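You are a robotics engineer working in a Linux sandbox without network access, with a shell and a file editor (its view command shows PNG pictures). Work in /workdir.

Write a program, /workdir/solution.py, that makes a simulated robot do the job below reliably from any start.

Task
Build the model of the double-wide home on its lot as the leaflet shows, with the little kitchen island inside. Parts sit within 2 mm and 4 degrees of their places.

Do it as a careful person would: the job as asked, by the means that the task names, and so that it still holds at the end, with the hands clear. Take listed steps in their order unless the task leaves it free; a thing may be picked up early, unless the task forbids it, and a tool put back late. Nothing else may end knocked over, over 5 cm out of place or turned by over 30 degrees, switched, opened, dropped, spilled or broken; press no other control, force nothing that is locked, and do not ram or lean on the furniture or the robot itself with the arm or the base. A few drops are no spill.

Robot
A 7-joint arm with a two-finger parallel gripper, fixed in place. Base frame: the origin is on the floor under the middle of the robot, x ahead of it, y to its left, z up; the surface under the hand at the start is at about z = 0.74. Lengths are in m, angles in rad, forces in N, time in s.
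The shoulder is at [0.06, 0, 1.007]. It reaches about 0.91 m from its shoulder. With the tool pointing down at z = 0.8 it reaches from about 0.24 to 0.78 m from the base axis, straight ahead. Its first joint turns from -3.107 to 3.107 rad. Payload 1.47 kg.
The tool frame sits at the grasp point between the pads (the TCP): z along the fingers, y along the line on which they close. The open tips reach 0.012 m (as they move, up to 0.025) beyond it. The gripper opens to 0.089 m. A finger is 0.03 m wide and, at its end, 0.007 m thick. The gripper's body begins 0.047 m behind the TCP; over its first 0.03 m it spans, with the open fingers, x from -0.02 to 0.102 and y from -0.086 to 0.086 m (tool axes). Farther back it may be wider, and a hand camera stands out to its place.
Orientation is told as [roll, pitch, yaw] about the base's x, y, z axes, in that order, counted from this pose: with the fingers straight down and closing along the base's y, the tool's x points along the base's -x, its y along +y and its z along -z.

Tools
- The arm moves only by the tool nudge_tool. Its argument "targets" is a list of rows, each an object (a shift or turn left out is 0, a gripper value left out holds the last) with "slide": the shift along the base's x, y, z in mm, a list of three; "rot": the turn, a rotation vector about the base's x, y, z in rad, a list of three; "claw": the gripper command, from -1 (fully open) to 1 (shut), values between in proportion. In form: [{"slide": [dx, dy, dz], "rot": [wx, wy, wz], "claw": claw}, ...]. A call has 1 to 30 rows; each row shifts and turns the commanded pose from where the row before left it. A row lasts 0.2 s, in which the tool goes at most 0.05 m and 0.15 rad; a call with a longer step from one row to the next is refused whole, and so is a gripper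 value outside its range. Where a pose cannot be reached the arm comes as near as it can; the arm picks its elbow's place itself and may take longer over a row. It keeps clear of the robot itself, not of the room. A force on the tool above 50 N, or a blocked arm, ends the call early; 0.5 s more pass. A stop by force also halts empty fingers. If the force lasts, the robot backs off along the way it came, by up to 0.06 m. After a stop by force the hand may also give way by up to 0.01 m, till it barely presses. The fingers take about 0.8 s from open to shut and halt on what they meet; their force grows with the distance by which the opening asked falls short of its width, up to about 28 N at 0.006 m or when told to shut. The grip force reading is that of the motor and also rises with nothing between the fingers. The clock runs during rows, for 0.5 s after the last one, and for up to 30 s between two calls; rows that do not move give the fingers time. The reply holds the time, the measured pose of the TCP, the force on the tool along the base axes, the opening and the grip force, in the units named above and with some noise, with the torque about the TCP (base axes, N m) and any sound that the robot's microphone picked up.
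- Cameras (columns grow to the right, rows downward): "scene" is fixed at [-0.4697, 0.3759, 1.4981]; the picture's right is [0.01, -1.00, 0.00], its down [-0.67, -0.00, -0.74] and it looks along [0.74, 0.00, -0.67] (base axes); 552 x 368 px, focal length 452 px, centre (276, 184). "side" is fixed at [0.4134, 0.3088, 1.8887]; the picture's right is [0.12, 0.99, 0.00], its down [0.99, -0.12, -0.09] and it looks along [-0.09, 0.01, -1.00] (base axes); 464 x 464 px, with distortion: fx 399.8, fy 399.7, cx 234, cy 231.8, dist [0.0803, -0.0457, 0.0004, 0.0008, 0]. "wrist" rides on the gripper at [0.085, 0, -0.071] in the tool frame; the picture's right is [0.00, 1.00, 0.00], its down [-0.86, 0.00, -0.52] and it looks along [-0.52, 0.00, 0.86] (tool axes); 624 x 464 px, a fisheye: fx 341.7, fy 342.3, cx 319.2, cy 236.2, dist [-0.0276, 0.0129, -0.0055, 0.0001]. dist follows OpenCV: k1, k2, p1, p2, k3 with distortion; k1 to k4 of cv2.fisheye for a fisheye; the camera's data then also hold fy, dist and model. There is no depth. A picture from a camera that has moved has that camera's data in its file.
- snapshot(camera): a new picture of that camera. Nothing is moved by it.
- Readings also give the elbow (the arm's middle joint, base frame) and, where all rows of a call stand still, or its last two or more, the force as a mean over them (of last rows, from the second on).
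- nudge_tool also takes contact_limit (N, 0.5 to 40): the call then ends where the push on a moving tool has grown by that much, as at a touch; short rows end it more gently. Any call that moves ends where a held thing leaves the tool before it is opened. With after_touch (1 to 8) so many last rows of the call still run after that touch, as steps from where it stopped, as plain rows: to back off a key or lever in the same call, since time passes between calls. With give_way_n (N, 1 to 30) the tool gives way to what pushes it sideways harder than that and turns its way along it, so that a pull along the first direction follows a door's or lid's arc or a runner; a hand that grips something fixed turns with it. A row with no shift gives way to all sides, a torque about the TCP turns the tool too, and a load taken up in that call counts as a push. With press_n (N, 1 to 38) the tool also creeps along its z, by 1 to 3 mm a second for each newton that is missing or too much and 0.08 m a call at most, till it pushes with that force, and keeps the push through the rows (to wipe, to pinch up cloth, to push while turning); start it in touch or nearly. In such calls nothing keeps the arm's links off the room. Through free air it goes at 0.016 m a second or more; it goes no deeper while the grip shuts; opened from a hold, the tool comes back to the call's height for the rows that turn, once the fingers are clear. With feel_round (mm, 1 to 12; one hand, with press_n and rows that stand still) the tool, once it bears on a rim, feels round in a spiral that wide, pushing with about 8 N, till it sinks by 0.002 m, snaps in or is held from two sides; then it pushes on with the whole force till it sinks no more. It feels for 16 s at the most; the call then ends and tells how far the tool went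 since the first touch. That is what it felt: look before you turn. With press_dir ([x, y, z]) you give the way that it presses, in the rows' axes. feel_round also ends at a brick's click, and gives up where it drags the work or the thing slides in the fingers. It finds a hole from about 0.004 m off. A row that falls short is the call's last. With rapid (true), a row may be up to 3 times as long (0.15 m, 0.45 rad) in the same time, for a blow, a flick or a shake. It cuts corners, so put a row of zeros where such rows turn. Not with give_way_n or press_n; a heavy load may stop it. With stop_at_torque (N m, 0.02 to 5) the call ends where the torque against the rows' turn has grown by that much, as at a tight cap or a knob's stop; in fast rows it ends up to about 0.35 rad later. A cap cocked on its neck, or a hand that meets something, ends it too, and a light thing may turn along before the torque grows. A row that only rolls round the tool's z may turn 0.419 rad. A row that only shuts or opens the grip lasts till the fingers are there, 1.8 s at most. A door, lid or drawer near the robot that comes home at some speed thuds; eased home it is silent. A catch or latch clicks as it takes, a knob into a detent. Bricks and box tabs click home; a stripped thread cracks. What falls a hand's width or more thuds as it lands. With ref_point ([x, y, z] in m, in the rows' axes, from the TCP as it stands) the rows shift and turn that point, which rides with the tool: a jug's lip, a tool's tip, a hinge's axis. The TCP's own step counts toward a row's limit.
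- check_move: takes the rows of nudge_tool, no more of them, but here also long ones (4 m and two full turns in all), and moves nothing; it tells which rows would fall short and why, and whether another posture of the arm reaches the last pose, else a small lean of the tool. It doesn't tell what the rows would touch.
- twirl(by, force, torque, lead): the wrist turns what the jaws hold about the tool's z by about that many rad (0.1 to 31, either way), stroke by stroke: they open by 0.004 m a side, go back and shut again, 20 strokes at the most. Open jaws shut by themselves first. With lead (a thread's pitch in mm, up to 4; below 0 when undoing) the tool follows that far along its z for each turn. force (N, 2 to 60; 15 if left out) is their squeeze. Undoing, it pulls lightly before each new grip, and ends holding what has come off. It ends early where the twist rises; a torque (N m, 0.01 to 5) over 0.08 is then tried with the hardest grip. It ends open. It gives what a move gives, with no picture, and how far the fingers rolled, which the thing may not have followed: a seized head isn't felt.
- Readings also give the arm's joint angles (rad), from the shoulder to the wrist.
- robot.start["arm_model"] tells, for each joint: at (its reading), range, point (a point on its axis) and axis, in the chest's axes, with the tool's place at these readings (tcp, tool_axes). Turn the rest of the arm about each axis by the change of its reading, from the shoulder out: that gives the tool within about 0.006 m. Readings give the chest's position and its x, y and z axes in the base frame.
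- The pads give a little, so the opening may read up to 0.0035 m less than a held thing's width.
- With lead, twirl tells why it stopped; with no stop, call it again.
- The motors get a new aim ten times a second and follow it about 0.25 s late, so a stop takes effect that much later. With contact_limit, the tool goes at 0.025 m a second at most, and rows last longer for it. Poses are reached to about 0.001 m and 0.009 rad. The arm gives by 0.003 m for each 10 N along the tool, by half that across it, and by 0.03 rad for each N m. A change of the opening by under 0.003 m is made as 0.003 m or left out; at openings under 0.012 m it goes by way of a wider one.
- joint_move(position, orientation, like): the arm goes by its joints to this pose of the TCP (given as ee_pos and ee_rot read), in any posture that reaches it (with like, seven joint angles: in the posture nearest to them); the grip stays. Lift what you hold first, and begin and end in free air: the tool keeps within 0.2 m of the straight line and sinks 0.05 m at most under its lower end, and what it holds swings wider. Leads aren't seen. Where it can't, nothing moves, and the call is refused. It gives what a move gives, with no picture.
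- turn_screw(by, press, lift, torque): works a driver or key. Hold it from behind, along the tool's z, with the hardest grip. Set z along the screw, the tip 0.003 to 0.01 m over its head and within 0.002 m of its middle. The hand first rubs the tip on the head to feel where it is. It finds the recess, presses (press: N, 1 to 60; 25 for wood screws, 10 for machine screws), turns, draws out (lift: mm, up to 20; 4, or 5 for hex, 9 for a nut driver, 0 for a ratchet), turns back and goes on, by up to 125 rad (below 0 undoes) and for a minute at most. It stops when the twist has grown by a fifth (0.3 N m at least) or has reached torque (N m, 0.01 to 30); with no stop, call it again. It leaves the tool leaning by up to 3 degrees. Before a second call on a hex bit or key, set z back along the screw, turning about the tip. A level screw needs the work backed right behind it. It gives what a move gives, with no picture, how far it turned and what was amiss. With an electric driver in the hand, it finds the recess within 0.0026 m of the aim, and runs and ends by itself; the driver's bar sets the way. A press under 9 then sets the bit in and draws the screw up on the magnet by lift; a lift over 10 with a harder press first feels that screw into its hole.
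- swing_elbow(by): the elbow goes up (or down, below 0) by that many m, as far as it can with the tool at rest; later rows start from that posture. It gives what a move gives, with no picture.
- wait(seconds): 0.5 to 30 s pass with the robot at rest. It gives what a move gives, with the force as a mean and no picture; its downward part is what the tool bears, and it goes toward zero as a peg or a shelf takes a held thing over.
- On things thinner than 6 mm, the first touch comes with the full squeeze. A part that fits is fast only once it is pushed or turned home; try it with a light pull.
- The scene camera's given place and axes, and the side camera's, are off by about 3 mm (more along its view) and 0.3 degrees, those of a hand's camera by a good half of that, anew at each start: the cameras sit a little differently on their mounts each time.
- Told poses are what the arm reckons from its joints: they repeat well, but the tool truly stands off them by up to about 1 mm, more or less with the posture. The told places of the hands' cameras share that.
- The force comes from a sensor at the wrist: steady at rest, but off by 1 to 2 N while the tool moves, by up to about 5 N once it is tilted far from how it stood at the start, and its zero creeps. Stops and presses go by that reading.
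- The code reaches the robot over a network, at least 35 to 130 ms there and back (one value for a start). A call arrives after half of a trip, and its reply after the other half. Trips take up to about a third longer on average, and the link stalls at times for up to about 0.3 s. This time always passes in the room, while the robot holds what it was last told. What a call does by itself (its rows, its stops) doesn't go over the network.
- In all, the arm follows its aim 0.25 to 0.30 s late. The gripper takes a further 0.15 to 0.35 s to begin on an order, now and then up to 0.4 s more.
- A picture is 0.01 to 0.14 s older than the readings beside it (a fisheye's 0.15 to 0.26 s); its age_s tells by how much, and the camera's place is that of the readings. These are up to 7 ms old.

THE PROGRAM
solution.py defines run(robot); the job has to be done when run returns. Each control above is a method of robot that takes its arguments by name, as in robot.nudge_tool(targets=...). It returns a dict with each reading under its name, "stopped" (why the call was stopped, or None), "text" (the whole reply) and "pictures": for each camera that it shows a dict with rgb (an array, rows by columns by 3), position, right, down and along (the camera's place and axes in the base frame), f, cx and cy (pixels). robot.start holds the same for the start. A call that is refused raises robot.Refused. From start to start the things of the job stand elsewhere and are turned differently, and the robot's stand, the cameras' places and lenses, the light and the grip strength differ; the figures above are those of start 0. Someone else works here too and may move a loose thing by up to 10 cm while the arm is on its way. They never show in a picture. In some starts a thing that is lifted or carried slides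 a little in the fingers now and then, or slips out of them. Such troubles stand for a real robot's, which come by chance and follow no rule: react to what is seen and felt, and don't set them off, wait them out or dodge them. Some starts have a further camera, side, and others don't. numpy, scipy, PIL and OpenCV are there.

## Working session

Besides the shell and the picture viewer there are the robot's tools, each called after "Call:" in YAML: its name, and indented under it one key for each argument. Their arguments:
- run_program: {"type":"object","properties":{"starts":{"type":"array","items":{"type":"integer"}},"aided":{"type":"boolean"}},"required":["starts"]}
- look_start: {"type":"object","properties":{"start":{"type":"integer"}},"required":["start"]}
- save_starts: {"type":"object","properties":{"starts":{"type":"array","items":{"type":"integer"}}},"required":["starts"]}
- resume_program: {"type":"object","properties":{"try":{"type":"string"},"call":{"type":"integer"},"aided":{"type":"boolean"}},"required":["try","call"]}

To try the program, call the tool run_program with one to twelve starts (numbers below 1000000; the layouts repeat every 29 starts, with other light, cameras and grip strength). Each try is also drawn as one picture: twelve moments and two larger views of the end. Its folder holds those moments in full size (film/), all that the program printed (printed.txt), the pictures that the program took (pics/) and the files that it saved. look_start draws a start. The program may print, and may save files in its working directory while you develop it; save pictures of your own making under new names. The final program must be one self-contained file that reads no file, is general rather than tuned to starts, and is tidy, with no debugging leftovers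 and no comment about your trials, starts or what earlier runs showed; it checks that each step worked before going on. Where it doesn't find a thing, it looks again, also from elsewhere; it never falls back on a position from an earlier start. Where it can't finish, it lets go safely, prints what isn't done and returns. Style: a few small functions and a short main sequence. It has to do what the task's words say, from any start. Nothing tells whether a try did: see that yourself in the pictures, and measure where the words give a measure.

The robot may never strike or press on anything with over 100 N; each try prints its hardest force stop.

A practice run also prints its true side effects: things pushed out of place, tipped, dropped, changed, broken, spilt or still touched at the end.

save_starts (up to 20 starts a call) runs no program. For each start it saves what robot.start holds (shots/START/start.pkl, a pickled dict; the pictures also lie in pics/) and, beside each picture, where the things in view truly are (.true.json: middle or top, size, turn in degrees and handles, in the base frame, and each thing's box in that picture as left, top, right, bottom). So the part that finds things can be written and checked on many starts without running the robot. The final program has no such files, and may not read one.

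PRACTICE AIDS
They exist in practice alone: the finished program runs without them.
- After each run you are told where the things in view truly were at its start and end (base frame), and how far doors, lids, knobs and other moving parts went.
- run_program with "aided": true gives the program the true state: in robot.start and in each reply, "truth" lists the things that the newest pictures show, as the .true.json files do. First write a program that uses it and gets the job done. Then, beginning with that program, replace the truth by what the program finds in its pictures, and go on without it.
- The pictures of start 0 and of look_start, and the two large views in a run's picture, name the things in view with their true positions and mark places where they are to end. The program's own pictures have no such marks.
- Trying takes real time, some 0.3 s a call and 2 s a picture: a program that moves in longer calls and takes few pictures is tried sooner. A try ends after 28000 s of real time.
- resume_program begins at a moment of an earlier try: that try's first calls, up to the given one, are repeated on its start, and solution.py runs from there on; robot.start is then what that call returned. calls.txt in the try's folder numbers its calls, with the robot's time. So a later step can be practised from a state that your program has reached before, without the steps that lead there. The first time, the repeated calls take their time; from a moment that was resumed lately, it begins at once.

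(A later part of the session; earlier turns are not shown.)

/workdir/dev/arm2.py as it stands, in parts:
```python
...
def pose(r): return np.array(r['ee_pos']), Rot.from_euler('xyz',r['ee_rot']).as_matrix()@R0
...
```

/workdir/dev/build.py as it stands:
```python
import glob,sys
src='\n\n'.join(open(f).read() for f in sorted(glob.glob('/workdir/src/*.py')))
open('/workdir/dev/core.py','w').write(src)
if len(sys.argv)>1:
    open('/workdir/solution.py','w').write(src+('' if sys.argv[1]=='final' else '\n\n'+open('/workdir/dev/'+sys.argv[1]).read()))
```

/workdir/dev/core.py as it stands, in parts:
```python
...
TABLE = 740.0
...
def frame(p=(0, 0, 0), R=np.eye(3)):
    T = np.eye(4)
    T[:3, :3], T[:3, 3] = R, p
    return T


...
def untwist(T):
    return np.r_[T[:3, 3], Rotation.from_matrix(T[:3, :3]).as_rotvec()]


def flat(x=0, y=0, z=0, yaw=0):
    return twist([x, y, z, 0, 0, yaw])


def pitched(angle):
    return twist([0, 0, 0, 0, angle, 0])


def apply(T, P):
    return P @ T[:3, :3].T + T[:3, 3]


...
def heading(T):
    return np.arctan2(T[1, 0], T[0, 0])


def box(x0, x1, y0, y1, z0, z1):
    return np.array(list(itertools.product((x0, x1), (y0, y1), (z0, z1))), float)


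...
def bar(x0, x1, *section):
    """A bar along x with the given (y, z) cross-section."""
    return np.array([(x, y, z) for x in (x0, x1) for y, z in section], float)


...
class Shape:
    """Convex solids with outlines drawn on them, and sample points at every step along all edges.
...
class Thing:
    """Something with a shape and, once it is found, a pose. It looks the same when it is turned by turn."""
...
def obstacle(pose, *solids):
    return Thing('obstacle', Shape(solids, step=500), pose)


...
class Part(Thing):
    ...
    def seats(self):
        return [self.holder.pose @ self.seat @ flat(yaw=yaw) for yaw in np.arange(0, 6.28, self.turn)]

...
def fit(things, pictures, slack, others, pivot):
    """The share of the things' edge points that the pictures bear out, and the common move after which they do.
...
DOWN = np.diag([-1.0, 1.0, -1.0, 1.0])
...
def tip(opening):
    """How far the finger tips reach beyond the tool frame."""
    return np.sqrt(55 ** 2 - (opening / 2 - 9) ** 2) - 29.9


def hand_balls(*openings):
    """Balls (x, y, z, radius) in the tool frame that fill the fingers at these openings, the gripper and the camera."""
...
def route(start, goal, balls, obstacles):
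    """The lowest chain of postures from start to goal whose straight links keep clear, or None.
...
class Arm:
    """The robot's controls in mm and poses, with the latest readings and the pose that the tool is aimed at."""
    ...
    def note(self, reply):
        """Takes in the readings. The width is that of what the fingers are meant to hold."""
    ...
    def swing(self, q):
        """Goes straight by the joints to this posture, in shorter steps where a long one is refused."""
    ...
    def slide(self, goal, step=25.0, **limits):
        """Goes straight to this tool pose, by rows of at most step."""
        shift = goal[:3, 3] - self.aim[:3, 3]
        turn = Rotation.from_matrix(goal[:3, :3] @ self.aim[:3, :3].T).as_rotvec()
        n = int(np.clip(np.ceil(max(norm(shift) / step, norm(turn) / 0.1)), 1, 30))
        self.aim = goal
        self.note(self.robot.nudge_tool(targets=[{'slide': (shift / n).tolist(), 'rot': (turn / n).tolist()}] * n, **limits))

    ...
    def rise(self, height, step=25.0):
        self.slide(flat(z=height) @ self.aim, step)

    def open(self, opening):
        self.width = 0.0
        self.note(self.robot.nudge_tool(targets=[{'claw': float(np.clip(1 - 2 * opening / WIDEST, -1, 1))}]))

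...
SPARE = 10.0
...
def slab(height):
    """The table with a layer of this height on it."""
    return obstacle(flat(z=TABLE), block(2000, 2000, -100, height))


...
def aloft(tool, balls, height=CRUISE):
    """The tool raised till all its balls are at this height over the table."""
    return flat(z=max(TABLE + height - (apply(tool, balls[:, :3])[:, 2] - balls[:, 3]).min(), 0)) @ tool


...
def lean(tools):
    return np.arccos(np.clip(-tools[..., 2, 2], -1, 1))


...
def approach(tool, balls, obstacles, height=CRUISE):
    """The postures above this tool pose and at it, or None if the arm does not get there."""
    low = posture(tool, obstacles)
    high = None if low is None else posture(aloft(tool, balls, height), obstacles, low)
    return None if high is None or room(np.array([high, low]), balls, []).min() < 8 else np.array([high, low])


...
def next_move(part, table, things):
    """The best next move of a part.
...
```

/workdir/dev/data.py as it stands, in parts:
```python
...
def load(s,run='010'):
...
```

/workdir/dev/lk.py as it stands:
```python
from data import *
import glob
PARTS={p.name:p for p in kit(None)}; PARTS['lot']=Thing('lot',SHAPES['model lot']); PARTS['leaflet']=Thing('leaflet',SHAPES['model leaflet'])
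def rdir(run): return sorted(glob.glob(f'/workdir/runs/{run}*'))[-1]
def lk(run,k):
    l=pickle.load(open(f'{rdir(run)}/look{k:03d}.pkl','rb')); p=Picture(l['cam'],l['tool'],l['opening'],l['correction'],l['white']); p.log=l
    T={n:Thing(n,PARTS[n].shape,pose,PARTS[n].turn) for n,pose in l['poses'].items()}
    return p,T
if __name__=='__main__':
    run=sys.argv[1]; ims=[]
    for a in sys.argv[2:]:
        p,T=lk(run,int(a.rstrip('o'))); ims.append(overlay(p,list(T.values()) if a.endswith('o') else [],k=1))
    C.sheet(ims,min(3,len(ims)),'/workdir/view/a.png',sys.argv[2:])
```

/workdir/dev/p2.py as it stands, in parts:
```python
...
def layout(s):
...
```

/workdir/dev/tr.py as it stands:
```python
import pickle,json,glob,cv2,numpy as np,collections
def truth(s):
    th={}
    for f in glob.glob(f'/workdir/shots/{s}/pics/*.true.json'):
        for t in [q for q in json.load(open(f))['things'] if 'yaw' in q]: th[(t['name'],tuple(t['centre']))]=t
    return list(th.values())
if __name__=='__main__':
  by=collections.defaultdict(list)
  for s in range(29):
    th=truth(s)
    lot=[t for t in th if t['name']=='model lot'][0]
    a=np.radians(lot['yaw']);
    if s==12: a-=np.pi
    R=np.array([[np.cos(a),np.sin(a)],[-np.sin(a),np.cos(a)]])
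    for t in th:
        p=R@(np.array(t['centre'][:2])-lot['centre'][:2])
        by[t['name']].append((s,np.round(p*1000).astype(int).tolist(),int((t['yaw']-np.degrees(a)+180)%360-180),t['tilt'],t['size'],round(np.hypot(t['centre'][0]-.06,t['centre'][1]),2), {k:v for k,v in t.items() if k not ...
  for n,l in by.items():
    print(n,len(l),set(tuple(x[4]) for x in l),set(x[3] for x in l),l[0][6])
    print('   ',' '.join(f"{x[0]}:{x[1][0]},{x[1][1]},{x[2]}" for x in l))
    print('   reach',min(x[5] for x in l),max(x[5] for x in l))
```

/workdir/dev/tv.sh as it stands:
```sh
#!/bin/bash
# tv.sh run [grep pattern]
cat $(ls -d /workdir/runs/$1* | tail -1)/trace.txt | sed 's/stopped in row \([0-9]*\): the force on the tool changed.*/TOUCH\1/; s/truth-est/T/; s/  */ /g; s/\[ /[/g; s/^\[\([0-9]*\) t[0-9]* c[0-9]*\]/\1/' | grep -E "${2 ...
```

View /workdir/view/a.png

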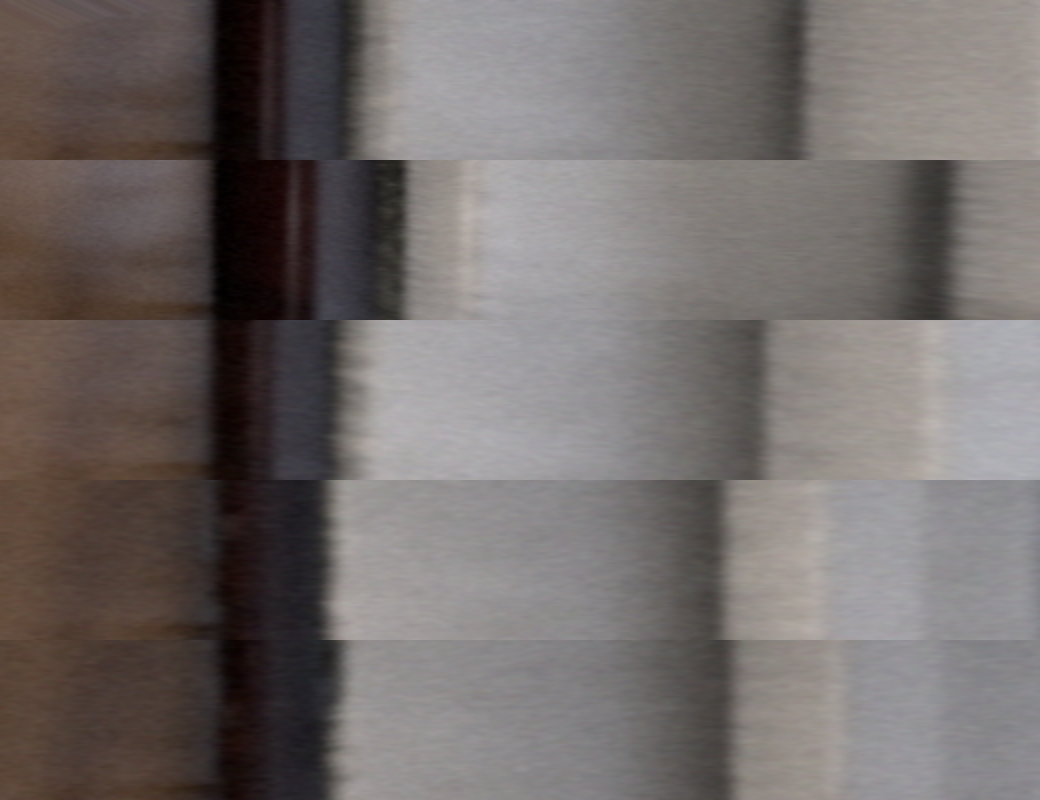

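View /workdir/start0/pics/000_scene.png

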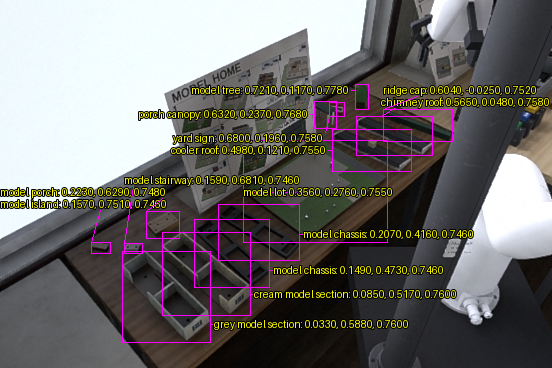

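```bash
cd /workdir/dev; export OMP_NUM_THREADS=1 OPENBLAS_NUM_THREADS=1; cat data.py | head -60; cat p2.py; cat p4.py; cat par.sh; ls ../runs | tr '\n' ' '
```

```text
import sys,pickle,time; sys.path.insert(0,'/workdir/dev')
from core import *
import cam as C
np.set_printoptions(precision=2,suppress=True,linewidth=170)
NAME={'back chassis':'model chassis','front chassis':'model chassis','grey section':'grey model section','cream section':'cream model section','island':'model island','porch':'model porch','stairway':'model stairway','canopy':'porch canopy','sign':'yard sign','tree':'model tree','lot':'model lot','leaflet':'model leaflet'}
SHAPES={'model lot':lot_shape(),'model leaflet':leaflet_shape(),**{NAME.get(p.name,p.name):p.shape for p in kit(None)}}
def tp(t):
    T=flat(t['centre'][0]*1000,t['centre'][1]*1000,t['foot_top_z'][0]*1000,np.radians(t['yaw']))
    return T@flat(y=2) if 'roof' in t['name'] else T
def load(s,run='010'):
    L=pickle.load(open(f'/workdir/runs/{run}_start{s}/log.pkl','rb'))
    pics=[Picture(l['cam'],l['tool'],l['opening'],np.eye(4),np.ones(3)) for l in L]
    T={}
    for l in L:
        for t in l['truth']:
            if t['name'] in SHAPES: T[(t['name'],tuple(t['centre']) if t['name']=='model chassis' else 0)]=Thing(t['name'],SHAPES[t['name']],tp(t))
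    p=pics[1]; lot=T['model lot',0]; white=np.median(p.sample(p.project(apply(lot.pose,stripe(-90,90,40,12)))),0)
    for p in pics: p.white=white
    return pics,list(T.values())
def overlay(pic,things,others=(),k=2,col=(0,0,255)):
    im=cv2.resize(C.bright(pic.image[...,::-1],.7),None,fx=k,fy=k,interpolation=cv2.INTER_CUBIC)
    if things:
      P,D=pic.edges(things,others)
      for u in (pic.project(P)+.5)*k-.5: cv2.circle(im,tuple(u.round().astype(int)),0 if k<2 else 1,col,-1)
    return im
def err(a,b,sym=1):
    v=untwist(inv(a)@b); per=2*np.pi/sym if sym else 1e-9
    return np.r_[v[:3],np.degrees((heading(inv(a)@b)+per/2)%per-per/2)]
SYM={'model chassis':2,'model island':2,'ridge cap':2,'model porch':2,'porch canopy':2,'yard sign':2,'model tree':0}

def truths(s,k,run='010'):
    L=pickle.load(open(f'/workdir/runs/{run}_start{s}/log.pkl','rb'))
    return [Thing(t['name'],SHAPES[t['name']],tp(t)) for t in L[k]['truth'] if t['name'] in SHAPES]
def close(run,name,X=np.zeros(6)):
    out=[]
    for l in pickle.load(open(f'/workdir/runs/{run}/log.pkl','rb')):
        if not l['tag'].startswith(name) or 'under' in l['tag']: continue
        if 'read' in l:
            r=l['read']; tool=frame(1000*np.array(r['ee_pos']),Rotation.from_euler('xyz',r['ee_rot']).as_matrix())@DOWN; op=r['opening']*1000
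        else: tool,op=l['tool'],l['opening']
        p=Picture(l['cam'],tool,op,twist(X),np.array([95.,90,85])); T=[Thing(t['name'],SHAPES[t['name']],tp(t)) for t in l['truth'] if t['name'] in SHAPES]
        me=[t for t in T if t.name==name]
        if me: out.append((p,min(me,key=lambda t:norm(t.pose[:3,3]-tool[:3,3])),T,l['tag']))
    return out
def graded(pic,things,others,k=2,size=None,c=None):
    im=cv2.resize(C.bright(pic.image[...,::-1],.7),None,fx=k,fy=k,interpolation=cv2.INTER_CUBIC)
    if things:
        P,D=pic.edges(things,others)
        if len(P):
            g=(pic.cues(things,others,np.eye(4),1)[2]*[.5,1,1,1,.5]).max(1)
            for u,v in zip((pic.project(P)+.5)*k-.5,g): cv2.circle(im,tuple(u.round().astype(int)),1 if k>1 else 0,(0,int(255*v),int(255*(1-v))),-1)
    return im if size is None else cv2.getRectSubPix(im,(int(size[0]*k),int(size[1]*k)),tuple(map(float,(c+.5)*k)))
from data import *
from tr import truth
import core
def layout(s):
    T=[t for t in truth(s) if t['name'] in SHAPES]; by=lambda n:[tp(t) for t in T if t['name']==n]
    lot=Thing('lot',SHAPES['model lot'],by('model lot')[0]); L=by('model leaflet')
    if not L: print(s,'no leaflet'); L=[lot.pose@flat(0,195)]
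    L=L[0]; fixed=[obstacle(L,bar(-210,210,(-47,0),(47,0),(3,300),(8,300)),box(-2000,2000,112,500,0,1000),box(-2000,2000,96,500,0,68))]
    parts=kit(lot)
    for p in parts:
        c=by(NAME.get(p.name,p.name)); p.pose=c[-1 if p.name=='front chassis' else 0] if c else p.seats()[0]
    return lot,L,fixed,parts
def chain(p,table,th):
    line=''; t0=time.time()
    for step in range(5):
        m=next_move(p,table,th)
        if m.goal is None: line+=' NONE'; break
        roll=np.degrees(untwist(m.reach@inv(m.grip))[3:]); seat=p.at(m.goal).seated()
        line+=' c%.1f w%.0f l%.0f/%.0f%s>'%(m.cost,m.width,np.degrees(lean(p.pose@m.reach)),np.degrees(lean(m.goal@m.grip)),' ROLL%s'%roll.round() if norm(roll)>.1 else '')+('seat' if seat else '(%.1f %.1f %.1f)'%tuple(m.goal[2,:3].round(1)+0)); p.pose=m.goal
        if seat: break
    return line+' %.0fs'%(time.time()-t0)
if __name__=='__main__':
  for s in map(int,sys.argv[1:]):
    lot,L,fixed,parts=layout(s); table=L@flat(x=(inv(L)@lot.pose)[0,3])
    for p in parts:
        oth=[u for u in parts if u is not p]; th=[lot]+fixed+oth
        X=inv(L)@p.pose; head='x %d %s at(%.0f,%.0f,%.0f) r%.0f'%(s,p.name,X[0,3],X[1,3],np.degrees(heading(X)),norm(p.pose[:2,3]-SHOULDER[:2]))
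        line=chain(p,table,th)
        if line.count('>')!=1 or 'NONE' in line or 'ROLL' in line or float(line.split()[0][1:])>4.5: print(head,line,flush=True)
        p.pose=p.seats()[0]
from p2 import *
for s in map(int,sys.argv[1:]):
    lot,L,fixed,parts=layout(s); table=L@flat(x=(inv(L)@lot.pose)[0,3]); rnd=np.random.default_rng(s); out=[]
    for p in parts:
        oth=[u for u in parts if u is not p]; th=[lot]+fixed+oth; old=p.pose
        if p.name in('island','porch','stairway','canopy','sign','tree'):
            goals=free_places(p,np.eye(4),table,th)
            for rep in range(2):
                while True:
                    a=rnd.uniform(0,6.28); r=rnd.uniform(40,100); p.pose=flat(r*np.cos(a),r*np.sin(a))@old@flat(yaw=rnd.uniform(0,6.28)); X=inv(L)@p.pose
                    if X[1,3]<55 and abs(X[0,3])<500 and norm(p.pose[:2,3]-SHOULDER[:2])<800 and intrusion(p,th)<-12: break
                for name,sk in (('.',[(0,0)]),('roll',SKEWS[:7]),('yaw',SKEWS[7:])):
                    c=plan(p,goals,th,sk).cost
                    if c<np.inf: break
                else: name='NONE' if plan(p,goals,[lot]+fixed).cost==np.inf else 'neigh'
                out.append('.' if name=='.' else f' [{p.name} {name} {X[0,3]:.0f},{X[1,3]:.0f},{np.degrees(heading(X)):.0f} r{norm(p.pose[:2,3]-SHOULDER[:2]):.0f}] ')
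        p.pose=p.seats()[0]
    print('s',s,''.join(out),flush=True)
#!/bin/bash
# par.sh script items...
export OMP_NUM_THREADS=1 OPENBLAS_NUM_THREADS=1; s=$1; shift; a=(); b=(); i=0; for x in "$@"; do if ((i++%2)); then b+=($x); else a+=($x); fi; done
python3 $s ${a[@]} >/tmp/a.txt 2>&1 & python3 $s ${b[@]} >/tmp/b.txt 2>&1; wait; cat /tmp/a.txt /tmp/b.txt | sort -k2,2n
003_start9 004_start9 005_start11 006_start11 007_start14 007_start21 007_start24 008_start14 008_start21 008_start24 009_start14 010_start29 010_start30 010_start33 010_start36 010_start41 010_start43 010_start50 010_start55 011_start9 012_start9 013_start9 014_start9 015_start1 015_start9 016_start1 016_start2 016_start3 016_start4 017_start2 018_start10 018_start12 018_start5 018_start6 018_start7 018_start8 019_start13 019_start4 020_start100 020_start101 021_start102 021_start103 022_start119 022_start138 023_start127 023_start139 023_start148 024_start120 024_start124 024_start128 024_start134 024_start142 024_start143 025_start116 025_start117 025_start118 025_start121 025_start122 025_start123 025_start125 025_start126 
```

```bash
cd /workdir/dev; export OMP_NUM_THREADS=1 OPENBLAS_NUM_THREADS=1; cat tr.py; cat > rim2.py <<'EOF'
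from p2 import *
def desk(s):
    """true frame of the rim's inner foot, with x=0 at the window's middle"""
    for k in (s,s+29):
        try: w=[t for t in truth(k) if t['name']=='wide window']
        except Exception: w=[]
        if w: break
    else: return None
    c=1000*np.array(w[0]['centre']); yaw=-np.pi/4 if abs(c[1])>300 else -np.pi/2
    return flat(*c[:2],TABLE,yaw)@flat(y=-71.5)
if __name__=='__main__':
  for s in range(29):
    lot,L,fixed,parts=layout(s); D=desk(s)
    if D is None: print(s,'no window'); continue
    X=inv(L)@D; out=[]
    for p in parts:
        P=apply(inv(D)@p.pose,p.shape.corners); Q=apply(inv(L)@p.pose,p.shape.corners)
        if P[:,1].max()>-30: out.append(f'{p.name} gap {-P[:,1].max():.0f} h{np.degrees(heading(inv(D)@p.pose))%180:.0f} leaf {abs(Q[:,0]).min()-210:.0f}')
    print(s,'rim y %.0f yaw %.1f'%(X[1,3]-X[0,3]*np.tan(heading(X)),np.degrees(heading(X))),out)
EOF
python3 rim2.py
```

```text
import pickle,json,glob,cv2,numpy as np,collections
def truth(s):
    th={}
    for f in glob.glob(f'/workdir/shots/{s}/pics/*.true.json'):
        for t in [q for q in json.load(open(f))['things'] if 'yaw' in q]: th[(t['name'],tuple(t['centre']))]=t
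    return list(th.values())
if __name__=='__main__':
  by=collections.defaultdict(list)
  for s in range(29):
    th=truth(s)
    lot=[t for t in th if t['name']=='model lot'][0]
    a=np.radians(lot['yaw']);
    if s==12: a-=np.pi
    R=np.array([[np.cos(a),np.sin(a)],[-np.sin(a),np.cos(a)]])
    for t in th:
        p=R@(np.array(t['centre'][:2])-lot['centre'][:2])
        by[t['name']].append((s,np.round(p*1000).astype(int).tolist(),int((t['yaw']-np.degrees(a)+180)%360-180),t['tilt'],t['size'],round(np.hypot(t['centre'][0]-.06,t['centre'][1]),2), {k:v for k,v in t.items() if k not in('name','centre','size','yaw','tilt','foot_top_z','box')}))
  for n,l in by.items():
    print(n,len(l),set(tuple(x[4]) for x in l),set(x[3] for x in l),l[0][6])
    print('   ',' '.join(f"{x[0]}:{x[1][0]},{x[1][1]},{x[2]}" for x in l))
    print('   reach',min(x[5] for x in l),max(x[5] for x in l))
0 no leaflet
0 no window
1 no window
2 no window
3 no window
4 no window
5 no leaflet
5 no window
6 no leaflet
6 no window
7 no window
8 no window
9 no window
10 no window
11 no window
12 no window
13 no window
14 no window
15 no window
16 no window
17 no window
18 no window
19 no window
20 no window
21 no window
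22 no window
23 no window
24 no window
25 no window
26 no window
27 no window
28 no window
```

```bash
cd /workdir/dev; export OMP_NUM_THREADS=1 OPENBLAS_NUM_THREADS=1; cat > mktruth.py <<'EOF'
# true start poses per layout, from the saved shots and the first looks of aided runs
import pickle,json,glob,numpy as np
out={}
for s in range(29):
    th={}
    def add(ts):
        for t in ts:
            key=(t['name'],tuple(np.round(t['centre'],2)) if t['name']=='model chassis' else 0)
            if key not in th and not(t['name']=='model chassis' and sum(k[0]==t['name'] for k in th)>1): th[key]=t
    for k in (s,s+29):
        for f in glob.glob(f'/workdir/shots/{k}/pics/*.true.json'): add(json.load(open(f))['things'])
    for d in glob.glob('/workdir/runs/*'):
        if int(d.split('start')[1])%29==s:
            for f in sorted(glob.glob(d+'/look00[0-6].pkl')): add(pickle.load(open(f,'rb')).get('truth') or [])
    out[s]=list(th.values()); n={k[0] for k in th}
    print(s,len(th),[x for x in('model leaflet','wide window','model island','model stairway','model porch','yard sign','model tree','porch canopy','ridge cap') if x not in n],end='; ')
pickle.dump(out,open('truth.pkl','wb'))
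EOF
python3 mktruth.py; echo; python3 - <<'EOF'
import re
s=open('tr.py').read()
s=s[:s.index('def truth')]+"ALL=pickle.load(open('/workdir/dev/truth.pkl','rb'))\ndef truth(s): return ALL[s%29]\n"
open('tr.py','w').write(s)
EOF
python3 rim2.py
```

```text
0 20 []; 1 19 []; 2 20 []; 3 19 []; 4 19 []; 5 20 []; 6 19 []; 7 19 []; 8 19 []; 9 20 []; 10 19 []; 11 19 []; 12 19 []; 13 19 []; 14 19 []; 15 19 []; 16 19 []; 17 16 []; 18 17 []; 19 16 []; 20 16 ['wide window']; 21 16 []; 22 19 []; 23 18 []; 24 16 []; 25 16 []; 26 19 []; 27 19 []; 28 16 []; 
0 rim y 60 yaw -1.0 ['island gap 24 h122 leaf 196']
1 rim y 44 yaw 0.0 ['tree gap 18 h180 leaf 222']
2 rim y 46 yaw 0.0 ['ridge cap gap 26 h94 leaf 251']
3 rim y 52 yaw 1.0 ['porch gap 7 h138 leaf 86', 'sign gap 3 h22 leaf 99']
4 rim y 46 yaw 0.0 ['island gap 6 h52 leaf 214', 'canopy gap 22 h178 leaf 33']
5 rim y 47 yaw 0.0 ['island gap -1 h114 leaf 17']
6 rim y 68 yaw 0.0 ['canopy gap 14 h96 leaf 26', 'tree gap 27 h75 leaf 115']
7 rim y 53 yaw -2.0 ['porch gap 24 h99 leaf 74', 'canopy gap 27 h8 leaf 88']
8 rim y 57 yaw -2.0 ['island gap 3 h47 leaf 44', 'canopy gap 25 h144 leaf 41', 'tree gap -7 h137 leaf 240']
9 rim y 52 yaw -1.0 ['porch gap 14 h59 leaf 212', 'canopy gap 2 h5 leaf 138', 'tree gap 21 h178 leaf 42']
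10 rim y 46 yaw 0.0 ['stairway gap 2 h19 leaf 102', 'canopy gap -6 h97 leaf 12', 'sign gap 20 h15 leaf 155', 'tree gap -2 h102 leaf 68']
11 rim y 47 yaw 0.0 ['tree gap 23 h109 leaf 192']
12 rim y 46 yaw 0.0 ['porch gap 19 h30 leaf 24', 'stairway gap 23 h64 leaf 125']
13 rim y 50 yaw 0.0 ['canopy gap 18 h6 leaf 52']
14 rim y 46 yaw 0.0 []
15 rim y 47 yaw 0.0 ['tree gap -3 h35 leaf 60']
16 rim y 46 yaw 0.0 ['tree gap 25 h152 leaf 38']
17 rim y 46 yaw 0.0 ['island gap 14 h71 leaf 193', 'canopy gap 17 h140 leaf 241', 'sign gap 0 h162 leaf 64', 'tree gap 2 h74 leaf 166']
18 rim y 46 yaw 0.0 ['porch gap 5 h80 leaf 67', 'sign gap 28 h98 leaf 235']
19 rim y 60 yaw 0.0 ['porch gap 28 h177 leaf 85', 'stairway gap 17 h47 leaf 171', 'tree gap -4 h105 leaf 232']
20 no window
21 rim y 45 yaw 0.0 ['canopy gap 14 h122 leaf 75']
22 rim y 46 yaw 0.0 ['island gap 4 h177 leaf 31', 'sign gap 14 h137 leaf 143', 'tree gap 11 h173 leaf 208']
23 rim y 57 yaw 2.0 ['porch gap 27 h86 leaf 222']
24 rim y 52 yaw -2.0 ['island gap 1 h104 leaf 138', 'tree gap 1 h48 leaf 176']
25 rim y 46 yaw 0.0 ['sign gap 26 h112 leaf 186', 'tree gap 1 h61 leaf 126']
26 rim y 55 yaw -1.0 ['island gap 11 h36 leaf 106', 'canopy gap 16 h8 leaf 35']
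27 rim y 46 yaw 0.0 ['canopy gap 7 h100 leaf 32']
28 rim y 59 yaw 1.0 ['porch gap 22 h170 leaf 21']
```

```bash
cd /workdir/dev; export OMP_NUM_THREADS=1 OPENBLAS_NUM_THREADS=1; python3 - <<'EOF'
s=open('p2.py').read()
s=s.replace("""    L=L[0]; fixed=[obstacle(L,bar(-210,210,(-47,0),(47,0),(3,300),(8,300)),box(-2000,2000,112,500,0,1000),box(-2000,2000,96,500,0,68))]
""","""    L=L[0]; D=desk(s); D=L@flat(y=46.5) if D is None else D
    fixed=[obstacle(L,bar(-210,210,(-47,0),(47,0),(3,300),(8,300))),obstacle(D,box(-2000,2000,0,14,0,14),box(-2000,2000,65,500,0,1000),box(-2000,2000,49,500,0,68))]
""").replace("def layout(s):","""def desk(s):
    w=[t for t in truth(s) if t['name']=='wide window']
    if not w: return None
    c=1000*np.array(w[0]['centre']); yaw=-np.pi/4 if abs(c[1])>300 else -np.pi/2
    return flat(*c[:2],TABLE,yaw)@flat(y=-71.5)
def layout(s):""")
open('p2.py','w').write(s)
EOF
time ./par.sh p2.py $(seq 0 28) | cut -c1-170
```

```text
x 0 island at(-421,24,-59) r757  c2.3 w13 l10/10>(0.0 0.0 1.0) c2.0 w36 l0/0>seat 7s
x 3 canopy at(259,9,4) r637  c2.1 w31 l20/20>(0.0 0.0 1.0) c0.8 w55 l0/0>seat 8s
x 3 stairway at(-265,-7,1) r660  c5.9 w24 l20/20>(0.0 0.0 1.0) c2.7 w30 l0/0>seat 4s
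x 4 canopy at(271,7,-2) r611  c1.4 w31 l10/10>(0.0 0.0 1.0) c0.9 w55 l0/0>seat 9s
x 4 island at(-440,21,-128) r806  c7.6 w36 l20/20>(0.0 0.0 1.0) c1.9 w36 l0/0>seat 14s
x 5 island at(-240,28,114) r682  NONE 49s
x 6 stairway at(-491,6,1) r739  c2.8 w30 l10/10>(0.0 0.0 1.0) c3.2 w30 l0/0>seat 5s
x 7 stairway at(-465,-141,113) r645  c4.7 w30 l10/10>seat 0s
x 8 island at(-271,46,-135) r698  c4.0 w13 l10/10>(0.0 0.0 1.0) c1.9 w36 l0/0>seat 6s
x 8 stairway at(-427,-16,-65) r727  c4.0 w30 l20/20>(0.0 0.0 1.0) c2.5 w30 l0/0>seat 6s
x 10 stairway at(-330,27,-161) r669  c2.6 w30 l0/0>(0.0 0.0 1.0) c2.7 w30 l0/0>seat 4s
x 11 stairway at(-414,-12,133) r736  c4.8 w30 l7/0 ROLL[ 0. -7.  0.]>(0.0 0.0 1.0) c3.0 w30 l0/0>seat 7s
x 12 island at(-432,-80,148) r730  c4.9 w36 l20/20>seat 1s
x 12 porch at(-269,-5,30) r689  c1.9 w40 l10/10>(0.0 0.0 1.0) c2.0 w58 l10/10>seat 6s
x 13 porch at(-255,-19,0) r595  c2.9 w40 l20/20>(0.0 0.0 1.0) c2.1 w58 l0/0>seat 6s
x 15 porch at(-278,-40,12) r638  c4.6 w58 l30/30>seat 1s
x 17 island at(-415,12,71) r779  c4.3 w36 l20/20>(0.0 0.0 1.0) c1.9 w36 l0/0>seat 8s
x 17 stairway at(-246,-40,153) r636  c4.0 w30 l20/20>(0.0 0.0 1.0) c2.6 w30 l0/0>seat 4s
x 18 island at(-409,-2,-26) r780  c3.3 w13 l20/20>(0.0 0.0 1.0) c1.8 w36 l0/0>seat 8s
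x 18 porch at(-302,10,80) r714  c1.9 w40 l10/10>(0.0 0.0 1.0) c1.9 w58 l0/0>seat 6s
x 18 stairway at(-427,-66,50) r753  c2.8 w30 l10/10>(0.0 0.0 1.0) c2.9 w30 l0/0>seat 4s
x 19 stairway at(-400,24,47) r651  c4.7 w30 l0/0>seat 1s
x 21 stairway at(-254,-16,131) r622  c3.9 w30 l10/10>(0.0 0.0 1.0) c2.6 w30 l0/0>seat 4s
x 22 island at(-260,35,177) r718  NONE 56s
x 22 porch at(-271,-15,-1) r681  c2.2 w40 l10/10>(0.0 0.0 1.0) c2.1 w58 l10/10>seat 5s
x 23 stairway at(-268,3,-177) r517  c5.6 w24 l10/10>(0.0 0.0 1.0) c3.2 w30 l0/0>seat 5s
x 24 island at(-358,44,-78) r740  c2.7 w13 l10/10>(0.0 0.0 1.0) c2.0 w36 l0/0>seat 5s
x 25 porch at(-259,-30,-4) r559  c2.7 w40 l10/10>(0.0 0.0 1.0) c2.1 w58 l0/0>seat 5s
x 26 canopy at(275,15,7) r627  c1.2 w31 l10/10>(0.0 0.0 1.0) c0.9 w55 l0/0>seat 7s
x 26 island at(-335,34,-145) r764  c4.7 w36 l20/20>(0.0 0.0 1.0) c2.1 w36 l0/0>seat 8s
x 26 stairway at(-389,-10,-19) r762  c5.5 w30 l30/30>(0.0 0.0 1.0) c3.5 w30 l0/0>seat 8s
x 27 canopy at(262,8,100) r693  c5.3 w55 l11/10 ROLL[-0. -4. -1.]>(0.0 0.0 1.0) c0.9 w55 l0/0>seat 11s
x 27 island at(-402,-22,-88) r762  c3.4 w13 l20/20>(0.0 0.0 1.0) c1.9 w36 l0/0>seat 8s
x 27 stairway at(-453,-35,170) r782  c5.3 w30 l30/30>(0.0 0.0 1.0) c2.6 w30 l0/0>seat 8s
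x 28 island at(-417,-9,-17) r757  c3.4 w13 l20/20>(0.0 0.0 1.0) c1.9 w36 l0/0>seat 7s
x 28 porch at(-262,7,-9) r663  c4.4 w40 l10/10>(0.0 0.0 1.0) c2.0 w58 l0/0>seat 6s
x 28 stairway at(-351,-7,-96) r711  c4.8 w30 l10/10>seat 0s
real	4m40.618s
user	7m44.294s
sys	0m38.491s
```

```bash
cd /workdir/dev; export OMP_NUM_THREADS=1 OPENBLAS_NUM_THREADS=1; ./tv.sh 022_start138 | awk '/PLAN island/{c++} c>=1' | head -24 | cut -c1-170; sed -n 170,177p ../runs/025_start121/calls.txt | cut -c1-150
cat > w_drag.py <<'EOF'
np.set_printoptions(precision=1,suppress=True,linewidth=170)
def run(robot):
    arm=Arm(robot); L=flat(457,446,TABLE,-np.pi/4); D=L@flat(y=47)
    fixed=[obstacle(L,bar(-210,210,(-47,0),(47,0),(3,300),(8,300))),obstacle(D,box(-2000,2000,0,14,0,14),box(-2000,2000,65,500,0,1000),box(-2000,2000,49,500,0,68))]
    def island():
        r=robot.snapshot(camera='wrist'); t=[t for t in r['truth'] if t['name']=='model island']
        if t: print('  island',apply(inv(L),1000*np.array(t[0]['centre'])),t[0]['yaw']+45,t[0]['tilt']); return 1000*np.array(t[0]['centre'])
    arm.open(0); c=np.array([307,636,746.]); balls=hand_balls(0)
    for pitch,force,shift in ((0.4,3,[-25,-25]),(0.0,3,[0,-30]),(0.7,3,[-30,0]),(0.35,1.5,[25,0]),(0.35,5,[0,25])):
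        R=flat(yaw=-np.pi/4)@pitched(-pitch)@DOWN
        low=apply(R,np.array([(x,0,tip(0)) for x in (-15,15)])); low=low[low[:,2].argmin()] if pitch else low.mean(0)
        tool=frame(np.r_[c[:2],753]-low)@R
        arm.slide(aloft(arm.aim,balls))
        stops=approach(tool,balls,fixed)
        for q in route(arm.q,stops[0],balls,[slab(95)]+fixed)[1:]: arm.swing(q)
        arm.slide(flat(z=12)@tool); island()
        arm.slide(flat(z=-6)@tool,1.2,contact_limit=2); print('pitch',pitch,'force',force,shift,'touch at',(arm.tool-tool)[:3,3],arm.stopped)
        v=L[:3,:2]@shift/10
        r=robot.nudge_tool(targets=[{}]*3+[{'slide':v.tolist()}]*10,press_n=force,press_dir=[0,0,-1]); arm.aim=None; arm.note(r)
        print('  after',inv(L)[:3,:3]@(arm.tool-tool)[:3,3],r['wrist_force'],r['stopped'])
        arm.rise(25,5); robot.wait(seconds=0.5); c=island()
EOF
cd ..; python3 dev/build.py w_drag.py
```

```text
347 PLAN island inf 
347 PLAN island 6.9 w12.9 at [-8.6 0. 33.9] lean 15/10 roll -11 head 180 to [-0. 0. 1.] [117. 475. 740.]
349 nudge [0 0 0] 0.48 -> [331. 326.3 877.1] F [0.1 0.7 -0.4] op 22.8 
355 look 74 sight 
355 fit:is_there island+0 0.81 sh0.52 [-0.5 0.5 -0. ] [-0. 0. 5.] T [1.9 -1.6 -0.5] yaw -0.9 tilt 0/0
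355 fit:is_there porch+0 0.87 sh0.66 [0.5 -0.2 -0. ] [0. -0. 5.] T [1.3 -0.9 -0. ] yaw -0.5 tilt 0/0
355 fit:is_there stairway+0 0.88 sh0.56 [-0.2 0.1 -0. ] [-0. 0. -2.] T [0.5 -0.9 -0. ] yaw -0.3 tilt 0/0
358 look 75 sight 
358 fit:is_there island+0 0.68 sh0.53 [0. 0. -0.] [-0. 0. -24.] T [1.9 -1.6 -0.5] yaw 0.5 tilt 0/0
358 fit:is_there porch+0 0.84 sh0.54 [-0. 0.2 -0. ] [-0. -0. 0.] T [1.4 -0.8 0. ] yaw -0.5 tilt 0/0
358 fit:is_there stairway+0 0.89 sh0.56 [0.2 -0.1 -0. ] [0. -0. 3.] T [0.6 -0.7 0. ] yaw -0.5 tilt 0/0
361 look 76 sight 
361 fit:is_there island+0 0.60 sh0.53 [-0.2 0.2 -0. ] [-0. 0. -4.] T [1.9 -1.9 -0.5] yaw 0.7 tilt 0/0
361 fit:is_there porch+0 0.78 sh0.46 [-0. -0.2 -0. ] [-0. 0. 2.] T [1.3 -0.9 0. ] yaw -0.6 tilt 0/0
361 fit:is_there stairway+0 0.85 sh0.60 [0. 0.2 -0. ] [0. -0. 0.] T [0.4 -0.7 0. ] yaw -0.5 tilt 0/0
362 nudge [0 0 0] 1.0 -> [251.7 693.8 774.4] F [0. 0.8 -0.2] op 12.9 
367 look 77 set_down INHAND [-1.3 0.1 -0.3] tilt 11
367 fit:sight_load island+0 0.53 sh0.34 [0.2 1.2 0. ] [-1. 0. 0.] T [-1.1 -1.5 0.6] yaw 0.7 tilt 11/0
367 fit:sight_load island+0 0.57 sh0.34 [-1.3 1.2 2.2] [-1. -40. -1.] T [-1.1 1.1 2.3] yaw 0.7 tilt 11/2
369 nudge [0. 0. -23.] 0 -> [115.8 483.8 776.2] F [-0.1 0.7 0.3] op 12.9 TOUCH15
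370 nudge [0 0 0] 0.48 -> [115.8 483.7 776.2] F [-0.1 0.5 -0.1] op 22.8 
371 PLAN island 2.5 w35.9 at [0. 0. 28.4] lean 0/0 roll -0 head -90 to [-0. 0. 1.] [303. 354. 769.]
373 nudge [0 0 0] -0.03 -> [115.5 487.9 882.2] F [-0.2 0.4 -0.4] op 45.6 
375 SWING off [1.36 0.22 0.1 2.02 -0.03 1. -0.89] [1.41 0.14 0.04 2.14 -0.01 0.86 -1.69] [1.27 0.14 0.19 2.14 -0.04 0.86 -1.67]
170 281.6 s nudge_tool
171 283.4 s nudge_tool
172 285.5 s nudge_tool
173 286.6 s wait
174 286.7 s snapshot
175 292.8 s nudge_tool
176 294.2 s nudge_tool
177 295.1 s nudge_tool
```

Call:
resume_program:
  try: "025_start121"
  call: 174
  aided: true

```text
start 121: the program crashed; ended at 290 s after 2 calls; force stops 0; side effects: none; picture: runs/026_start121/film.png
truly, at the start (base frame, m): model lot middle [0.347, 0.287, 0.755], turned -48.0 degrees; model chassis middle [0.223, 0.437, 0.746], turned 44.0 degrees; model chassis middle [0.149, 0.47, 0.746], turned 44.0 degrees; cream model section middle [0.103, 0.538, 0.76], turned 41.0 degrees; grey model section middle [0.016, 0.606, 0.76], turned -125.0 degrees; model island middle [0.307, 0.636, 0.746], turned 69.0 degrees; cooler roof middle [0.489, 0.121, 0.755], turned 44.0 degrees; chimney roof middle [0.546, 0.064, 0.758], turned 45.0 degrees; ridge cap middle [0.632, 0.025, 0.752], turned 44.0 degrees; model porch middle [0.22, 0.638, 0.748], turned -39.0 degrees; model stairway middle [0.137, 0.735, 0.746], turned -4.0 degrees; porch canopy middle [0.608, 0.226, 0.768], turned 76.0 degrees; model tree middle [0.702, 0.187, 0.778], turned -48.0 degrees; yard sign middle [0.736, 0.12, 0.758], turned -103.0 degrees; model leaflet middle [0.457, 0.446, 0.89], turned -45.0 degrees; wide window middle [0.535, 0.535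, 1.085], slid to -0.0 (shut 0.0, open 0.3)
truly, at the end (base frame, m): model lot middle [0.347, 0.287, 0.755], turned -48.0 degrees; model chassis middle [0.397, 0.332, 0.758], turned 131.0 degrees; model chassis middle [0.356, 0.295, 0.758], turned 131.0 degrees; cream model section middle [0.356, 0.295, 0.784], turned -49.0 degrees; grey model section middle [0.398, 0.332, 0.787], turned 131.0 degrees; model island middle [0.307, 0.636, 0.746], turned 69.0 degrees; cooler roof middle [0.489, 0.121, 0.755], turned 44.0 degrees; chimney roof middle [0.546, 0.064, 0.758], turned 45.0 degrees; ridge cap middle [0.632, 0.025, 0.752], turned 44.0 degrees; model porch middle [0.22, 0.638, 0.748], turned -39.0 degrees; model stairway middle [0.137, 0.735, 0.746], turned -4.0 degrees; porch canopy middle [0.608, 0.226, 0.768], turned 76.0 degrees; model tree middle [0.702, 0.187, 0.778], turned -48.0 degrees; yard sign middle [0.736, 0.12, 0.758], turned -103.0 degrees; model leaflet middle [0.457, 0.446, 0.89], turned -45.0 degrees; wide window middle [0.535, 0.535, 1.085], slid to -0.0 (shut 0.0, open 0.3)
truly, parts that move: wide window slides from 0 (shut) to 300 (open) mm: -0 at the start, -0 to -0 on the way, -0 at the end
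Traceback (most recent call last):
  File "solution.py", line 1640, in run
    for q in route(arm.q,stops[0],balls,[slab(95)]+fixed)[1:]: arm.swing(q)
                         ~~~~~^^^
TypeError: 'NoneType' object is not subscriptable
```

```bash
cd /workdir/dev; sed -i 's/R=flat(yaw=-np.pi\/4)@/R=flat(yaw=-0.3)@/; s/((0.4,3,/((0.35,3,/; s/(0.7,3,\[-30,0\])/(0.55,3,[-30,0])/' w_drag.py; sed -i 's/        stops=approach(tool,balls,fixed)/        stops=approach(tool,balls,fixed,80)\n        if stops is None: print("no",pitch); continue/; s/slab(95)/slab(60)/' w_drag.py; cd ..; python3 dev/build.py w_drag.py
```

```text
(no output)
```

Call:
resume_program:
  try: "025_start121"
  call: 174
  aided: true

```text
start 121: the program ran to its end; ended at 350 s after 39 calls; force stops 0; side effects: none; picture: runs/027_start121/film.png
truly, at the start (base frame, m): model lot middle [0.347, 0.287, 0.755], turned -48.0 degrees; model chassis middle [0.223, 0.437, 0.746], turned 44.0 degrees; model chassis middle [0.149, 0.47, 0.746], turned 44.0 degrees; cream model section middle [0.103, 0.538, 0.76], turned 41.0 degrees; grey model section middle [0.016, 0.606, 0.76], turned -125.0 degrees; model island middle [0.307, 0.636, 0.746], turned 69.0 degrees; cooler roof middle [0.489, 0.121, 0.755], turned 44.0 degrees; chimney roof middle [0.546, 0.064, 0.758], turned 45.0 degrees; ridge cap middle [0.632, 0.025, 0.752], turned 44.0 degrees; model porch middle [0.22, 0.638, 0.748], turned -39.0 degrees; model stairway middle [0.137, 0.735, 0.746], turned -4.0 degrees; porch canopy middle [0.608, 0.226, 0.768], turned 76.0 degrees; model tree middle [0.702, 0.187, 0.778], turned -48.0 degrees; yard sign middle [0.736, 0.12, 0.758], turned -103.0 degrees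; model leaflet middle [0.457, 0.446, 0.89], turned -45.0 degrees; wide window middle [0.535, 0.535, 1.085], slid to -0.0 (shut 0.0, open 0.3)
truly, at the end (base frame, m): model lot middle [0.347, 0.287, 0.755], turned -48.0 degrees; model chassis middle [0.397, 0.332, 0.758], turned 131.0 degrees; model chassis middle [0.356, 0.295, 0.758], turned 131.0 degrees; cream model section middle [0.356, 0.295, 0.784], turned -49.0 degrees; grey model section middle [0.398, 0.332, 0.787], turned 131.0 degrees; model island middle [0.296, 0.653, 0.746], turned 70.0 degrees; cooler roof middle [0.489, 0.121, 0.755], turned 44.0 degrees; chimney roof middle [0.546, 0.064, 0.758], turned 45.0 degrees; ridge cap middle [0.632, 0.025, 0.752], turned 44.0 degrees; model porch middle [0.22, 0.638, 0.748], turned -39.0 degrees; model stairway middle [0.137, 0.735, 0.746], turned -4.0 degrees; porch canopy middle [0.608, 0.226, 0.768], turned 76.0 degrees; model tree middle [0.702, 0.187, 0.778], turned -48.0 degrees; yard sign middle [0.736, 0.12, 0.758], turned -103.0 degrees; model leaflet middle [0.455, 0.447, 0.89], turned -46.0 degrees; wide window middle [0.535, 0.535, 1.085], slid to -0.0 (shut 0.0, open 0.3)
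truly, parts that move: wide window slides from 0 (shut) to 300 (open) mm: -0 at the start, -0 to -0 on the way, -0 at the end
  island [-240.4   28.3    6. ] 114.0 0
pitch 0.35 force 3 [-25, -25] touch at [-0.1 -0.3  0.3] stopped in row 12: the force on the tool changed by as much as was asked; the commanded pose now lies on the row's line, as far along as the tool got
  after [-24.7 -25.3  -1.6] [0.3, 0.7, -0.1] None
  island [-254.6   15.6    6. ] 114.0 0
no 0.0
  island [-254.6   15.6    6. ] 114.0 0
pitch 0.55 force 3 [-30, 0] touch at [-0.2  0.1 -0. ] stopped in row 13: the force on the tool changed by as much as was asked; the commanded pose now lies on the row's line, as far along as the tool got
  after [-29.5   0.   -1.6] [0.1, 0.8, 0.2] None
  island [-268.    19.1    6. ] 115.0 0
  island [-268.    19.1    6. ] 115.0 0
pitch 0.35 force 1.5 [25, 0] touch at [-0.9  1.   0.4] stopped in row 13: the force on the tool changed by as much as was asked; the commanded pose now lies on the row's line, as far along as the tool got
  after [24.8 -0.2 -1.3] [-0.1, 0.5, -0.1] None
  island [-258.8   19.8    6. ] 115.0 0
  island [-258.8   19.8    6. ] 115.0 0
pitch 0.35 force 5 [0, 25] touch at [0.2 0.4 0.3] stopped in row 13: the force on the tool changed by as much as was asked; the commanded pose now lies on the row's line, as far along as the tool got
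  after [-1.4 24.8 -0.1] [-1.8, -0.9, 3.9] None
  island [-260.2   32.5    6. ] 115.0 0
```

```bash
cd /workdir/dev; export OMP_NUM_THREADS=1 OPENBLAS_NUM_THREADS=1; sed -i 's/box(-2000,2000,0,14,0,14)/box(-2000,2000,3,14,0,7.9)/' p2.py; cat > p5.py <<'EOF'
from p2 import *
for s in map(int,sys.argv[1:]):
    lot,L,fixed,parts=layout(s); table=L@flat(x=(inv(L)@lot.pose)[0,3]); D=fixed[1].pose
    for p in parts:
        oth=[u for u in parts if u is not p]; th=[lot]+fixed+oth
        if apply(inv(D)@p.pose,p.shape.corners)[:,1].max()>-16 and p.name in('island','stairway','porch'):
            m=next_move(p,table,th)
            if m.goal is None: print('x',s,p.name,'NONE')
            else:
                t=inv(D)@p.pose@m.reach; o=m.width+SPARE
                C=apply(t,np.array([(x,sd*(o/2+th_),tip(o)) for sd in(1,-1) for x in(-15,15) for th_ in (0,7)]))
                print('x',s,p.name,'c%.1f w%.0f lean %.0f'%(m.cost,m.width,np.degrees(lean(t))),'roll',np.degrees(untwist(m.reach@inv(m.grip))[3:]).round(),'tip corners y,z',C[np.argsort(-C[:,1])[:4],1:].round(1).tolist(),flush=True)
        p.pose=p.seats()[0]
EOF
time ./par.sh p5.py 3 4 5 8 9 10 17 18 22 24 26 | cut -c1-200
```

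```text
x 3 porch c2.1 w58 lean 0 roll [ 0. -0. -0.] tip corners y,z [[-9.1, 9.2], [-13.8, 9.2], [-31.4, 9.2], [-36.1, 9.2]]
x 4 island c5.3 w36 lean 30 roll [0. 0. 0.] tip corners y,z [[8.9, 18.4], [3.4, 18.4], [-7.1, 3.4], [-12.6, 3.4]]
x 5 island NONE
x 8 island c3.6 w13 lean 20 roll [-0. -0.  0.] tip corners y,z [[2.5, 13.1], [-2.3, 13.1], [-17.9, 13.1], [-18.1, 2.9]]
x 9 porch c2.2 w58 lean 10 roll [-0. -0. -0.] tip corners y,z [[-6.7, 9.9], [-12.7, 9.9], [-21.9, 4.7], [-27.9, 4.7]]
x 10 stairway c2.1 w30 lean 0 roll [ 0. -0. -0.] tip corners y,z [[-1.2, 3.8], [-3.5, 3.8], [-16.5, 3.8], [-18.8, 3.8]]
x 17 island c4.7 w36 lean 20 roll [ 0. -0.  0.] tip corners y,z [[0.5, 15.5], [-6.1, 15.5], [-8.7, 5.2], [-15.3, 5.2]]
x 18 porch c1.9 w40 lean 10 roll [ 0. -0.  0.] tip corners y,z [[-16.3, 10.9], [-17.5, 10.9], [-26.2, 10.9], [-27.4, 10.9]]
x 22 island c7.8 w13 lean 20 roll [-17.  -0.   3.] tip corners y,z [[8.9, 12.3], [7.3, 17.5], [2.2, 10.2], [0.7, 15.4]]
x 24 island c2.3 w13 lean 10 roll [-0.  0. -0.] tip corners y,z [[-1.3, 8.6], [-3.0, 8.6], [-8.5, 8.6], [-10.2, 8.6]]
x 26 island c4.8 w36 lean 20 roll [-0.  0. -0.] tip corners y,z [[5.0, 15.5], [0.9, 15.5], [-17.8, 5.2], [-22.0, 5.2]]
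real	1m0.235s
user	1m32.095s
sys	0m2.497s
```

```bash
cd /workdir/dev; export OMP_NUM_THREADS=1 OPENBLAS_NUM_THREADS=1; cat > rim3.py <<'EOF'
from lk import *
from p2 import desk
import os
RIM=Shape([bar(-550, 550, (0, 0), (4.8, 10), (13.5, 10), (13.5, 0))], step=5)
for d in sys.argv[1:]:
    s=int(d.split('start')[1]); D=desk(s)
    logs=[]
    for k in range(12):
        l=pickle.load(open(f'/workdir/runs/{d}/look{k:03d}.pkl','rb'))
        if l['by']!='look_at' or len(l['poses'])>2: break
        logs.append(k)
    p,T=lk(d,logs[-1]+1); cor=p.log['correction']; pics=[lk(d,k)[0] for k in logs[-6:]]
    for q in pics: q.pose=q.told@cor
    L=T['leaflet'].pose; out=[]
    for use in (pics[-4:],):
      for rep in range(3):
        rim=Thing('rim',RIM,flat(*L[:2,3],TABLE,heading(L))@flat(y=54)); t0=time.time()
        sup,mv=fit([rim],use,(0.01,10,0.01,1e-4,1e-4,0.02),list(T.values()),rim.pose)
        R=mv@rim.pose; e=apply(inv(D if D is not None else L)@R,np.array([(-400,0,0),(0,0,0),(400,0,0.)]))[:,1]
        out.append('%.2f %s'%(sup,e.round(1)))
    print('x',s%29,d,len(logs),out,flush=True)
EOF
./par.sh rim3.py $(ls ../runs | grep -E '^02[2-5]')
```

```text
x 0 025_start116 7 ['0.89 [1.4 1.7 2.1]', '0.90 [1.4 1.7 2.1]', '0.90 [1.4 1.7 2.1]']
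x 1 025_start117 7 ['0.80 [1.4 2.5 3.5]', '0.80 [1.4 2.5 3.5]', '0.80 [1.4 2.5 3.6]']
x 2 025_start118 7 ['0.79 [3.8 3.4 2.9]', '0.80 [3.9 3.5 3. ]', '0.79 [3.8 3.3 2.9]']
x 3 022_start119 7 ['0.76 [0.6 0.6 0.7]', '0.76 [0.6 0.7 0.8]', '0.76 [0.6 0.6 0.7]']
x 3 023_start148 7 ['0.86 [0.7 0.7 0.8]', '0.86 [0.6 0.7 0.8]', '0.86 [0.7 0.7 0.8]']
x 4 024_start120 7 ['0.82 [2.4 2.2 2. ]', '0.82 [2.4 2.2 2. ]', '0.82 [2.4 2.2 2. ]']
x 5 025_start121 7 ['0.73 [2.3 2.4 2.4]', '0.73 [2.4 2.4 2.4]', '0.73 [2.4 2.4 2.4]']
x 6 025_start122 7 ['0.85 [2.9 2.9 3. ]', '0.85 [2.9 2.9 3. ]', '0.85 [2.9 2.9 3. ]']
x 7 025_start123 7 ['0.80 [3.5 3.4 3.2]', '0.80 [3.5 3.4 3.4]', '0.81 [3.5 3.4 3.3]']
x 8 024_start124 7 ['0.85 [2.8 3.  3.3]', '0.85 [2.8 3.  3.3]', '0.85 [2.8 3.  3.2]']
x 9 025_start125 8 ['0.77 [2.8 2.4 2.1]', '0.78 [2.8 2.5 2.1]', '0.78 [2.7 2.6 2.5]']
x 10 025_start126 7 ['0.84 [2.1 2.5 2.9]', '0.84 [2.1 2.5 2.9]', '0.84 [2.1 2.5 2.9]']
x 11 023_start127 7 ['0.87 [2.2 2.  1.8]', '0.87 [2.2 2.  1.8]', '0.87 [2.2 2.  1.8]']
x 12 024_start128 7 ['0.83 [2.5 2.9 3.3]', '0.83 [2.5 2.9 3.3]', '0.83 [2.5 2.9 3.3]']
x 18 024_start134 9 ['0.78 [0.6 1.2 1.9]', '0.78 [0.6 1.2 1.9]', '0.79 [0.6 1.2 1.9]']
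x 22 022_start138 7 ['0.83 [1.8 2.6 3.4]', '0.83 [1.8 2.6 3.4]', '0.83 [1.8 2.6 3.4]']
x 23 023_start139 8 ['0.83 [2.4 2.5 2.7]', '0.84 [2.4 2.5 2.6]', '0.83 [2.4 2.5 2.7]']
x 26 024_start142 7 ['0.80 [2.2 1.9 1.7]', '0.80 [2.1 1.9 1.6]', '0.80 [2.1 1.9 1.6]']
x 27 024_start143 7 ['0.79 [2.6 2.4 2.1]', '0.79 [2.6 2.4 2.1]', '0.79 [2.6 2.4 2.1]']
```

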